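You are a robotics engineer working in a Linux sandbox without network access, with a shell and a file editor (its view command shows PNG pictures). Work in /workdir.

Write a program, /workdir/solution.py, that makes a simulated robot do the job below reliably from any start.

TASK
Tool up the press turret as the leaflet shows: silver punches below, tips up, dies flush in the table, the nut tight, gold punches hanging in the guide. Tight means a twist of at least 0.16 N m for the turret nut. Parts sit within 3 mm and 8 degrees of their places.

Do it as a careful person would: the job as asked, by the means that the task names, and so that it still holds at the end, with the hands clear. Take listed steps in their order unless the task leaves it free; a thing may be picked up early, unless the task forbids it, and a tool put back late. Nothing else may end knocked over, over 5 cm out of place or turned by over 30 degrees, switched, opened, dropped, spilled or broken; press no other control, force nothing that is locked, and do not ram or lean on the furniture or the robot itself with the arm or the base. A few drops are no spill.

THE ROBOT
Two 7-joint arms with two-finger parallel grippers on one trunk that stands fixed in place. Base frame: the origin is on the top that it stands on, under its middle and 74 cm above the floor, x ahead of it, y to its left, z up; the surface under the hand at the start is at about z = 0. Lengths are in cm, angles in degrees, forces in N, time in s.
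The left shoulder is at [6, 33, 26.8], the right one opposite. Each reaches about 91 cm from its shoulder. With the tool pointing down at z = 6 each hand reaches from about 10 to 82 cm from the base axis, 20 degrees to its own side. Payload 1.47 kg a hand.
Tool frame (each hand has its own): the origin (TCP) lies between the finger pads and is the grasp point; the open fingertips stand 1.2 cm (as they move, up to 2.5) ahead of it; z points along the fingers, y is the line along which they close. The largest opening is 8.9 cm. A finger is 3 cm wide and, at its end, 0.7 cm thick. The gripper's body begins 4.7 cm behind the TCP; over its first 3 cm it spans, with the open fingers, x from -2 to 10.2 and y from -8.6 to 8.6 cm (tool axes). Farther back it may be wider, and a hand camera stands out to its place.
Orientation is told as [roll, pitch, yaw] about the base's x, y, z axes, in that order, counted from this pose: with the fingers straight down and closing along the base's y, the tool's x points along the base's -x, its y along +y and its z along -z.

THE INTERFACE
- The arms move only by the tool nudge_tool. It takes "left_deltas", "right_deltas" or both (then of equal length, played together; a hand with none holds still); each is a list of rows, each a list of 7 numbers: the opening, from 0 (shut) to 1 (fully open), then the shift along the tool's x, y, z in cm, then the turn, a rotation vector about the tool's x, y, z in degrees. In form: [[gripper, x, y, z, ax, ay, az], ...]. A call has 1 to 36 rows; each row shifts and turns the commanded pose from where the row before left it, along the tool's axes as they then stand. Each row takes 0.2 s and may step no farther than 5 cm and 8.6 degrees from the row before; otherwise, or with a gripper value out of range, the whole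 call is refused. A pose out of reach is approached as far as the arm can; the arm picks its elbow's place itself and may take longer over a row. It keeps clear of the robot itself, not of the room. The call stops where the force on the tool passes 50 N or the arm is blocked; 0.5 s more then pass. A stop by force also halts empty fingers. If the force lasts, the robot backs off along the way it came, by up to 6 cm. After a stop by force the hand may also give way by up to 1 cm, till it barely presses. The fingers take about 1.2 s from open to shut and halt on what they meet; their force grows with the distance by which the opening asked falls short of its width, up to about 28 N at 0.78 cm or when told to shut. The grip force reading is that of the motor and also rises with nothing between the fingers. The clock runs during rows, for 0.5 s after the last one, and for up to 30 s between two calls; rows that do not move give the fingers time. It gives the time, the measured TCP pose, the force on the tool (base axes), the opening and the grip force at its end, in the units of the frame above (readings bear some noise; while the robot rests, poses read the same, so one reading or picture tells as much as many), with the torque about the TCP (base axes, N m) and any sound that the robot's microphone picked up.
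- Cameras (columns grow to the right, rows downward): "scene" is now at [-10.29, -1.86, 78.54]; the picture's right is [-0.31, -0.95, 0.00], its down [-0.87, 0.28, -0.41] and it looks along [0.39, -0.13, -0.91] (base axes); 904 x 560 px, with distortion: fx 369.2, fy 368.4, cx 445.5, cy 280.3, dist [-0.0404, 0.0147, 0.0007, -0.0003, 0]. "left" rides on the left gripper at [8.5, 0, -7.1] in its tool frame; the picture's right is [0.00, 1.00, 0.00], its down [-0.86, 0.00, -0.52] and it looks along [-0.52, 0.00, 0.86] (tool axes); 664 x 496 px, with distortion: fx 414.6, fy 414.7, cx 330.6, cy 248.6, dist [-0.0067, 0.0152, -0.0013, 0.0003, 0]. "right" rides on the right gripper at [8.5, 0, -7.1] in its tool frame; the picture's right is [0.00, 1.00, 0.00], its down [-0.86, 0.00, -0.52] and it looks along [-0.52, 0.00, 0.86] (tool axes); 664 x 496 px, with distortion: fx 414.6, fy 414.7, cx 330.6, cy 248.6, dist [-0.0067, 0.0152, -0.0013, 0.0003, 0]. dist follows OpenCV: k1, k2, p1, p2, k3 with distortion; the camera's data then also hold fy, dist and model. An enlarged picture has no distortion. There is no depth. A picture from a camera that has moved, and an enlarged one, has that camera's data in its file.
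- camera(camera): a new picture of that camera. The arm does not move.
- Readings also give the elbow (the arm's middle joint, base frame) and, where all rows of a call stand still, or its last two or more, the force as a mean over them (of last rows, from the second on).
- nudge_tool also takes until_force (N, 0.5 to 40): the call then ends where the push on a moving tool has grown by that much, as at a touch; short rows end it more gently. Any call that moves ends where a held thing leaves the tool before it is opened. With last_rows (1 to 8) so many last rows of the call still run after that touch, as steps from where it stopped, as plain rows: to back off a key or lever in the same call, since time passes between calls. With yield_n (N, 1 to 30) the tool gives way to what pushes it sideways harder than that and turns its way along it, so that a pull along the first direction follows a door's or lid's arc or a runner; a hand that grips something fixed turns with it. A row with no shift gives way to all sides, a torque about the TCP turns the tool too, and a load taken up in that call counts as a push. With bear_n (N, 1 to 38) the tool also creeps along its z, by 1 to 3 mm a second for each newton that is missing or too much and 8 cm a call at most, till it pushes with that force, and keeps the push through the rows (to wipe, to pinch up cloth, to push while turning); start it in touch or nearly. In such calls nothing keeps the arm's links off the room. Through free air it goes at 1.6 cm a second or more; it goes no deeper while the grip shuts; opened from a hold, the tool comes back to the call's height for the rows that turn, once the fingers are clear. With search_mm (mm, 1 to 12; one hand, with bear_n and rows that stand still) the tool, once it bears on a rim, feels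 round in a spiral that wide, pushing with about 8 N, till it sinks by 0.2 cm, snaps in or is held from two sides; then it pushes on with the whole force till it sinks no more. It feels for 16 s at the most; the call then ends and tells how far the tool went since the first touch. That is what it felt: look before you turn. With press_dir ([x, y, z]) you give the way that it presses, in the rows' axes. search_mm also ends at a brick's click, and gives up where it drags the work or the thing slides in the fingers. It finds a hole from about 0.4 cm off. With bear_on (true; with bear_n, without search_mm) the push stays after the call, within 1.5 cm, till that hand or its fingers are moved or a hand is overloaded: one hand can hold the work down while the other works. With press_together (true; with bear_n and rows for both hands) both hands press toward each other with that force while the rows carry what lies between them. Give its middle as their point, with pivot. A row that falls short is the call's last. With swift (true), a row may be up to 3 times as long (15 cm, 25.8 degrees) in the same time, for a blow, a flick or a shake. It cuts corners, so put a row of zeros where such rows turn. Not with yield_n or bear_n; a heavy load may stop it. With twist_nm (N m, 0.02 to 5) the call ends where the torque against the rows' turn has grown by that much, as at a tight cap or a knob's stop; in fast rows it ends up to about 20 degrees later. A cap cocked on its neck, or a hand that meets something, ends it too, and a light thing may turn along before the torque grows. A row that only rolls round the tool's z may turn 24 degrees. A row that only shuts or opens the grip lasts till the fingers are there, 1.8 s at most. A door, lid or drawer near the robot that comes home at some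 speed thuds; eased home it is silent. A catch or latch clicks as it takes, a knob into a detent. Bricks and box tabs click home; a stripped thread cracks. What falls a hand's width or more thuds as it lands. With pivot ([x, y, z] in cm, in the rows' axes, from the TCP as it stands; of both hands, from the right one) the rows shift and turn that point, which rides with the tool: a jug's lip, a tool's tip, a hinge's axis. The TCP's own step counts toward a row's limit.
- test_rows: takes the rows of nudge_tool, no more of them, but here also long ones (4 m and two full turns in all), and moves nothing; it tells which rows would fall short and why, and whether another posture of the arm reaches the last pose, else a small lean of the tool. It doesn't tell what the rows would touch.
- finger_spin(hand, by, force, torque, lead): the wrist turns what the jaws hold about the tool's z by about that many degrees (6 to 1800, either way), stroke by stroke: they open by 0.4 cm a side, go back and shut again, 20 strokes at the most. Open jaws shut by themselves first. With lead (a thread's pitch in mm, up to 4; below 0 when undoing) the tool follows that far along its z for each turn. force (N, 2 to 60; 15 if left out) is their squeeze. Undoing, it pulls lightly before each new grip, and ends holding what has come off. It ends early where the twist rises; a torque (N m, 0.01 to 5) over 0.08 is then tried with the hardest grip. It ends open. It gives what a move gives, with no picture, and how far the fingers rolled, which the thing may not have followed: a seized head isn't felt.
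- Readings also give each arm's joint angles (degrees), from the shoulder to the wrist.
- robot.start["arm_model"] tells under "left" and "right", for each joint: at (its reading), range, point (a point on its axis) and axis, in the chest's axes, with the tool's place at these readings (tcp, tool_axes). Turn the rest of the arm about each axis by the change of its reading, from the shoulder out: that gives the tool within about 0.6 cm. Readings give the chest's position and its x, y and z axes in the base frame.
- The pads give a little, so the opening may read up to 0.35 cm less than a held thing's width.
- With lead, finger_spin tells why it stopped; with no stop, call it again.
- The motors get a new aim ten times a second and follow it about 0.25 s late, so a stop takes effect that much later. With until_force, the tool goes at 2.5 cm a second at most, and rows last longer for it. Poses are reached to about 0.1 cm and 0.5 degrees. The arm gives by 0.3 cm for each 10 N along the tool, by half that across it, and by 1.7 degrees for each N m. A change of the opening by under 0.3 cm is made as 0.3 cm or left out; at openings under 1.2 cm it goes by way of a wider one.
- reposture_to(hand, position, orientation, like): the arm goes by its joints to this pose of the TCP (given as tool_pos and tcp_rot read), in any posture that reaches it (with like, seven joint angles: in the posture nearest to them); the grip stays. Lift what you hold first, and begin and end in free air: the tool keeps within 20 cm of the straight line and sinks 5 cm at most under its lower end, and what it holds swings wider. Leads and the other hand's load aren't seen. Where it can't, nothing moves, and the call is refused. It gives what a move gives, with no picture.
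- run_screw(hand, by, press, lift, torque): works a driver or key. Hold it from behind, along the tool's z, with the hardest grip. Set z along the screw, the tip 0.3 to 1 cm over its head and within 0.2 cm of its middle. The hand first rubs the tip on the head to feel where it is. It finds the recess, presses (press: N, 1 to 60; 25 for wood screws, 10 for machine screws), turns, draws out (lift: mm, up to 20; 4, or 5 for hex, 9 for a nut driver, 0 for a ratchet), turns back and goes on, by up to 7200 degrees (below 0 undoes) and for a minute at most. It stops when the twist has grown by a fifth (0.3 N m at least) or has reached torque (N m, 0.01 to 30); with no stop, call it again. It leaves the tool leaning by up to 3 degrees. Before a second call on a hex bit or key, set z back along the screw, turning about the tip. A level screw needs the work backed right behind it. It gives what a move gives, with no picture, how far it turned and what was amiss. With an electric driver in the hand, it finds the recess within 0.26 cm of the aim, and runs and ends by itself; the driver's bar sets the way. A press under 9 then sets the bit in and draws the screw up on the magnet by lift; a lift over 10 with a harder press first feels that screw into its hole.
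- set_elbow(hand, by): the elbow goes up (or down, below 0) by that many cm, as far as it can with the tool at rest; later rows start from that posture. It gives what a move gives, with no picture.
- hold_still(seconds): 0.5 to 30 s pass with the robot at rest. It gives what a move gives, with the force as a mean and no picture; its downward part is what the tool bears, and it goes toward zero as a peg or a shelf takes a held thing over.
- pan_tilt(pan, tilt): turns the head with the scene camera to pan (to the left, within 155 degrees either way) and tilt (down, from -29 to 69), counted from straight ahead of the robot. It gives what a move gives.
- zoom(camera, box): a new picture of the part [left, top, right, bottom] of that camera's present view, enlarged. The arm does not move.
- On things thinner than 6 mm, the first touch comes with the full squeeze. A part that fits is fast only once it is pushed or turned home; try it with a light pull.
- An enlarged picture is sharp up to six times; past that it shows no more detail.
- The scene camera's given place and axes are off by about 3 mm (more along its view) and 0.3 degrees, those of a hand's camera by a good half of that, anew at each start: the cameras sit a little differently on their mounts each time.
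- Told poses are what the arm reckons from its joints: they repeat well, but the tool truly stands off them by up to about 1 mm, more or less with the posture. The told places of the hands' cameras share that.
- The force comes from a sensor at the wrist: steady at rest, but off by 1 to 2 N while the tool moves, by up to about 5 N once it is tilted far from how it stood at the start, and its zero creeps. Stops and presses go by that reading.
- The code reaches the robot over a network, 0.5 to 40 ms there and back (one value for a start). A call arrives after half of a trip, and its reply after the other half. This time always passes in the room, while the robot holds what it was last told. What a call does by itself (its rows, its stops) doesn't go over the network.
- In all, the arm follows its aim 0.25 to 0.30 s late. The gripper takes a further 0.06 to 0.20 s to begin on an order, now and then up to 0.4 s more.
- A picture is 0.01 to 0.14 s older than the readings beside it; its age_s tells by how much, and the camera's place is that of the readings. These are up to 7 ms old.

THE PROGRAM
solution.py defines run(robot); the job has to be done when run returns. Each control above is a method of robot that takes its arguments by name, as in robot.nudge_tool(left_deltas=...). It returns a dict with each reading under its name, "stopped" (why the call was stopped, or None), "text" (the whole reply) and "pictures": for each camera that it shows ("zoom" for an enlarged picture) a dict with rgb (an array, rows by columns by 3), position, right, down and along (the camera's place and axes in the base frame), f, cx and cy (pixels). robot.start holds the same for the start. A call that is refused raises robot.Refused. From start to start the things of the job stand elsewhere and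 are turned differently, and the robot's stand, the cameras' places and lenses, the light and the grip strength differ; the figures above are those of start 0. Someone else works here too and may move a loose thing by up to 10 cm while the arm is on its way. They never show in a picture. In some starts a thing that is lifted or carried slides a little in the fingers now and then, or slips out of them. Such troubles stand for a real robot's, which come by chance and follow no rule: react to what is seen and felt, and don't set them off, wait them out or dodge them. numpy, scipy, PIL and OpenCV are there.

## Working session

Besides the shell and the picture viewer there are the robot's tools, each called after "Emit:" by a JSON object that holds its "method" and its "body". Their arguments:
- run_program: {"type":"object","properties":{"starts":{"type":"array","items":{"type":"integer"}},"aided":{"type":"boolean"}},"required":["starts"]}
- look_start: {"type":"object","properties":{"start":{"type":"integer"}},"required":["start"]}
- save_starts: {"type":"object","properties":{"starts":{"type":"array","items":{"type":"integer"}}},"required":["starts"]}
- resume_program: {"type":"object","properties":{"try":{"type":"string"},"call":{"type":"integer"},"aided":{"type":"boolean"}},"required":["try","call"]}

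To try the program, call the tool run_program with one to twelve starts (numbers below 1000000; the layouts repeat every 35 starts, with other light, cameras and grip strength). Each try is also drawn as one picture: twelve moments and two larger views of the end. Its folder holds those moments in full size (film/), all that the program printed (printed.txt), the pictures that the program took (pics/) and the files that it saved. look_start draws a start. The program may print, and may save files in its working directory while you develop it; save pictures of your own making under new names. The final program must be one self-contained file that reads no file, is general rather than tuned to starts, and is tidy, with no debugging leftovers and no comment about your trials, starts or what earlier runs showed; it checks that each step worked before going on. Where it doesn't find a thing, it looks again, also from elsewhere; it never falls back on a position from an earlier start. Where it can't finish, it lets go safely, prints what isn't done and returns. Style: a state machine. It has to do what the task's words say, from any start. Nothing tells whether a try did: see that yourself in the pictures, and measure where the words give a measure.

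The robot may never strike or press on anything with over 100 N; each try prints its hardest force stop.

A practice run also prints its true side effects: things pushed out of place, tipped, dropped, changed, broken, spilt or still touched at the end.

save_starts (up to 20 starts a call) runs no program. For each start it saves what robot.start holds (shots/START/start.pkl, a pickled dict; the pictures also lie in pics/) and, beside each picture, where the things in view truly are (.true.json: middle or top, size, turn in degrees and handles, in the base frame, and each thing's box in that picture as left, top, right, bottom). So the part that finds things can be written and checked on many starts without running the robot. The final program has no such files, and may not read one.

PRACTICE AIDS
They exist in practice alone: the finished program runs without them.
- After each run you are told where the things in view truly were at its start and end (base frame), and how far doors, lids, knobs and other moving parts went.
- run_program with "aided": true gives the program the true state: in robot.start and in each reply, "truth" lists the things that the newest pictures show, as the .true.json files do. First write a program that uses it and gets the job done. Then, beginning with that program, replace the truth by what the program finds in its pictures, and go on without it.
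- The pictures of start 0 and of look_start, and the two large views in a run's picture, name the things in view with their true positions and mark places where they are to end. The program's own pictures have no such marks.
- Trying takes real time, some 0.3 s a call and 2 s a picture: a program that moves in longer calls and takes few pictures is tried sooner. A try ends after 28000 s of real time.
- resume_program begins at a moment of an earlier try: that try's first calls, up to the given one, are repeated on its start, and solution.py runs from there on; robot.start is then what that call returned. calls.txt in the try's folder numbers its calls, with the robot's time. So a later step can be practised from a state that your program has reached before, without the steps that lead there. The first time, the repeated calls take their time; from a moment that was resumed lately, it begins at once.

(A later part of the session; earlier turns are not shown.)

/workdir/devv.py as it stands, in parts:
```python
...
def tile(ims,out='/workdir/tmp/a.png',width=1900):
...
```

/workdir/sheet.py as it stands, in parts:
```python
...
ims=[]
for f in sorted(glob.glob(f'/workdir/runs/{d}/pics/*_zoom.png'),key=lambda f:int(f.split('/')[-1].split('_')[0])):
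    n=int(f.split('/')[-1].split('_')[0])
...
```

View /workdir/tmp/a.png

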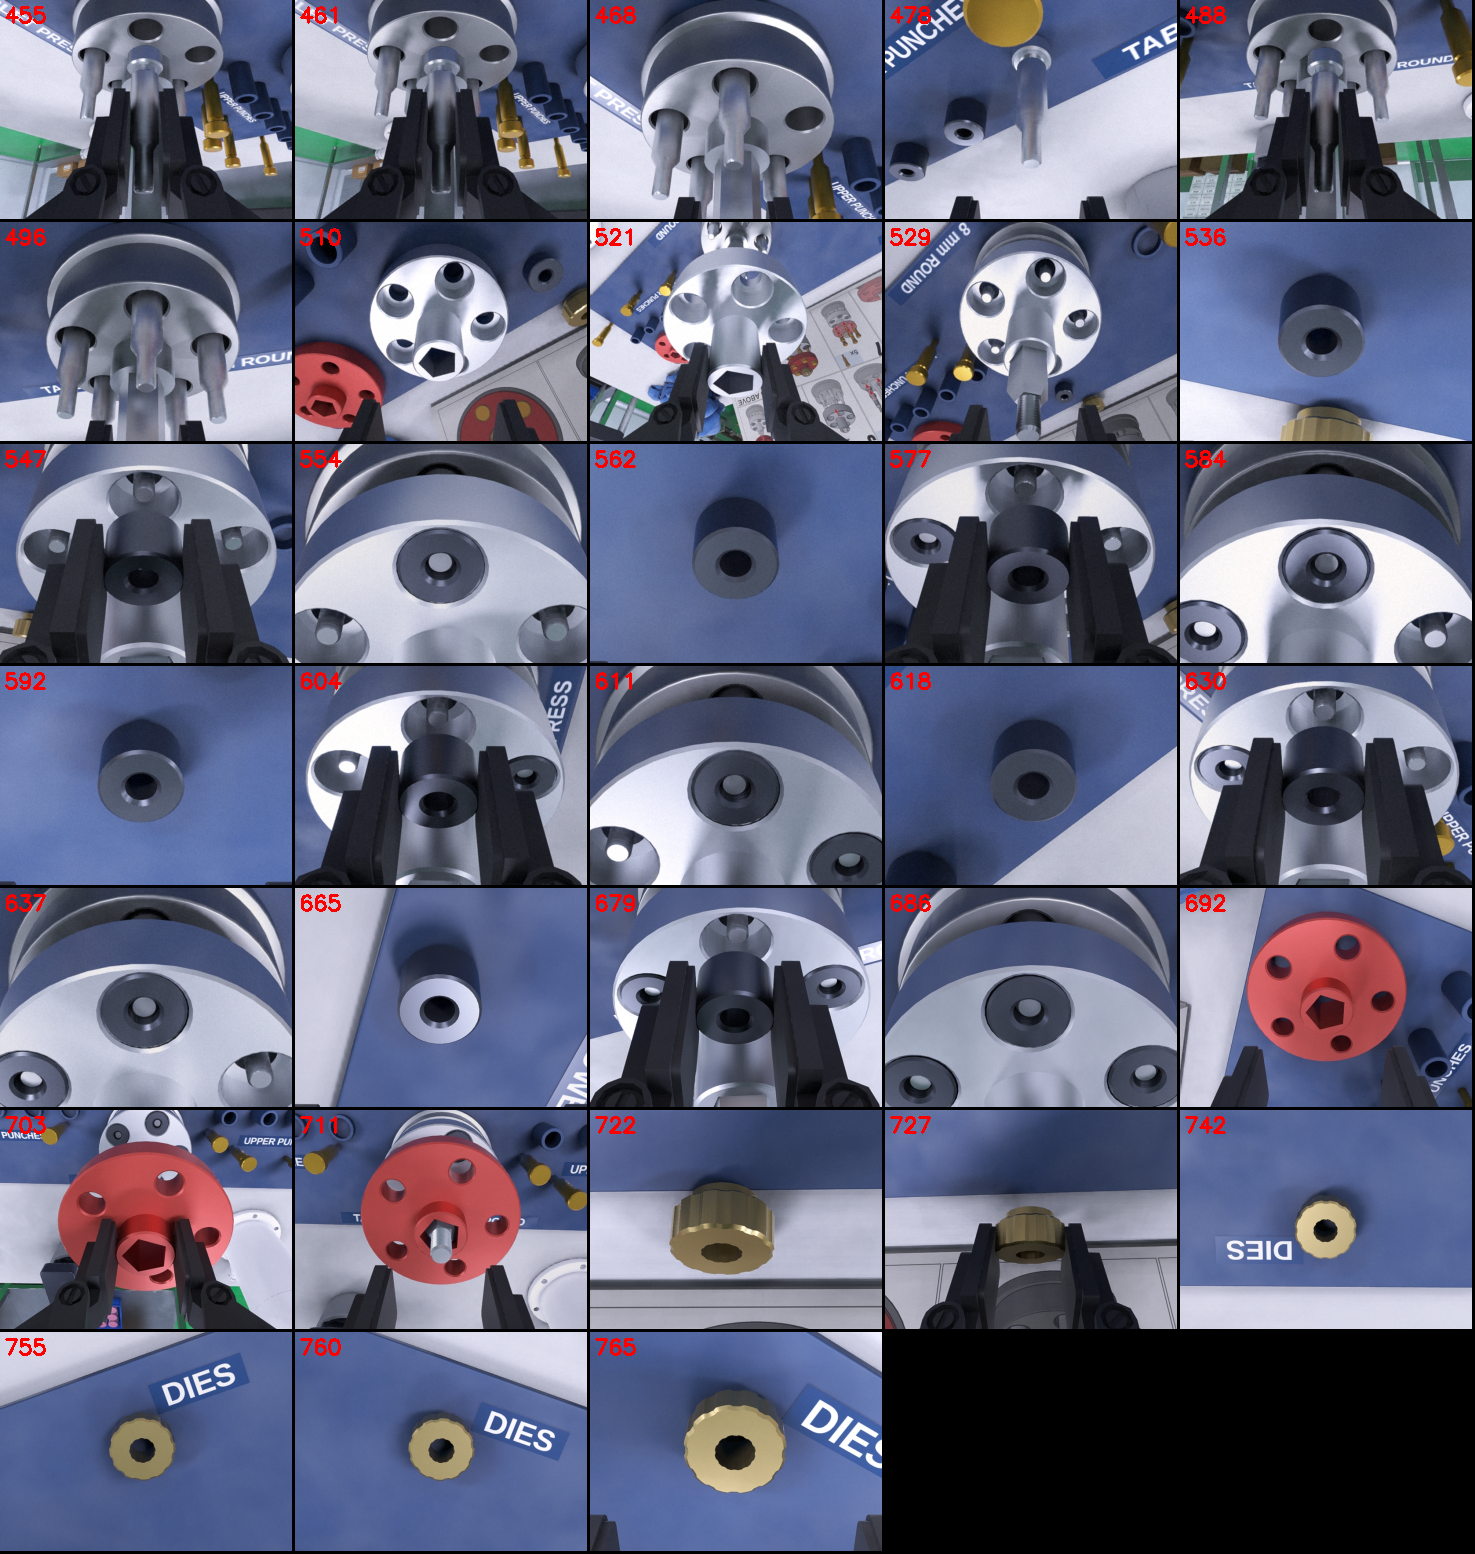

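```bash
cd /workdir && cat > sheet2.py <<'E'
import sys,glob
from devv import *
d,lo,hi=sys.argv[1],int(sys.argv[2]),int(sys.argv[3])
ims=[]
for f in sorted(glob.glob(f'/workdir/runs/{d}/pics/*_zoom.png'),key=lambda f:int(f.split('/')[-1].split('_')[0])):
    n=int(f.split('/')[-1].split('_')[0])
    if lo<=n<=hi:
        c=cv2.resize(cv2.imread(f)[...,::-1],(160,120),interpolation=cv2.INTER_AREA)
        cv2.putText(c,str(n),(2,16),0,0.55,(255,0,0),2); ims.append(c)
tile(ims,width=1480)
E
python3 sheet2.py 049_start166 200 1300
```

```text
(no output)
```

View /workdir/tmp/a.png

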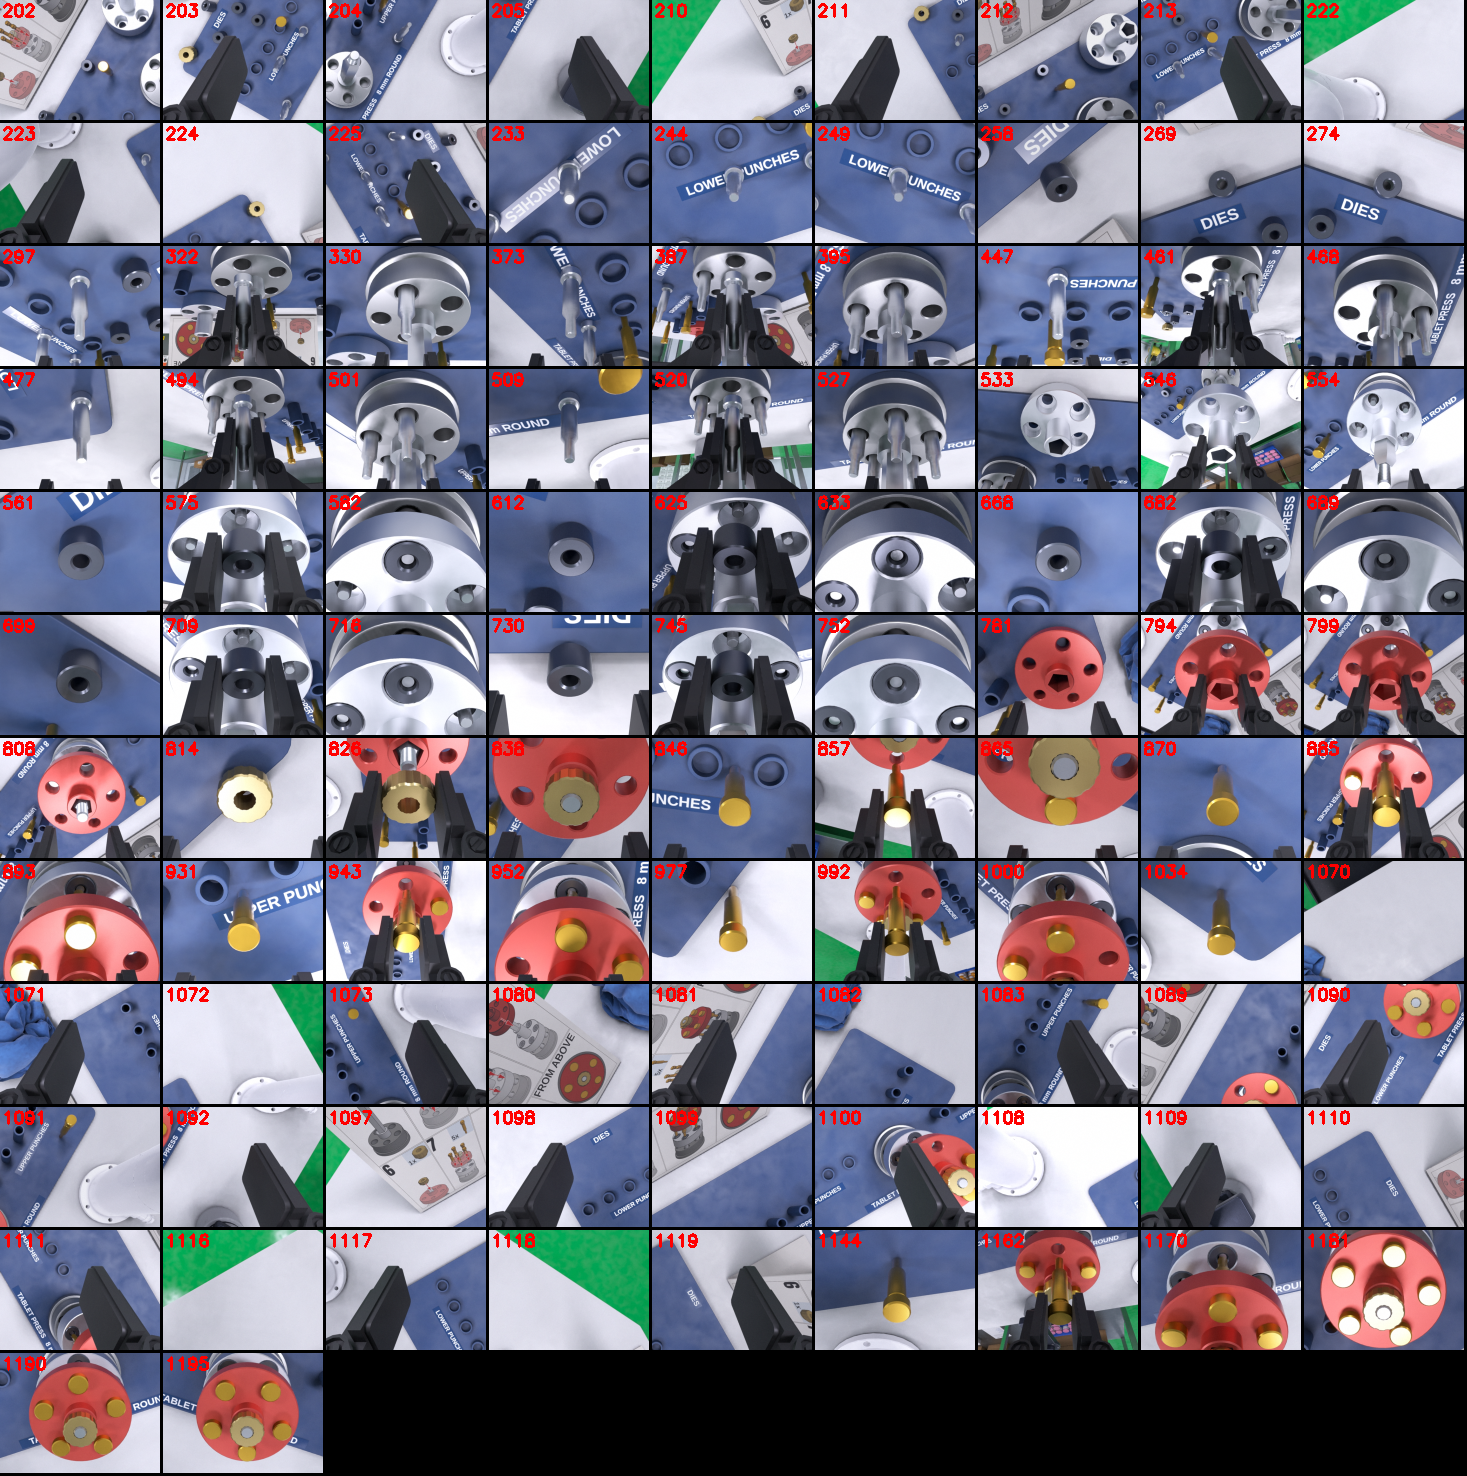

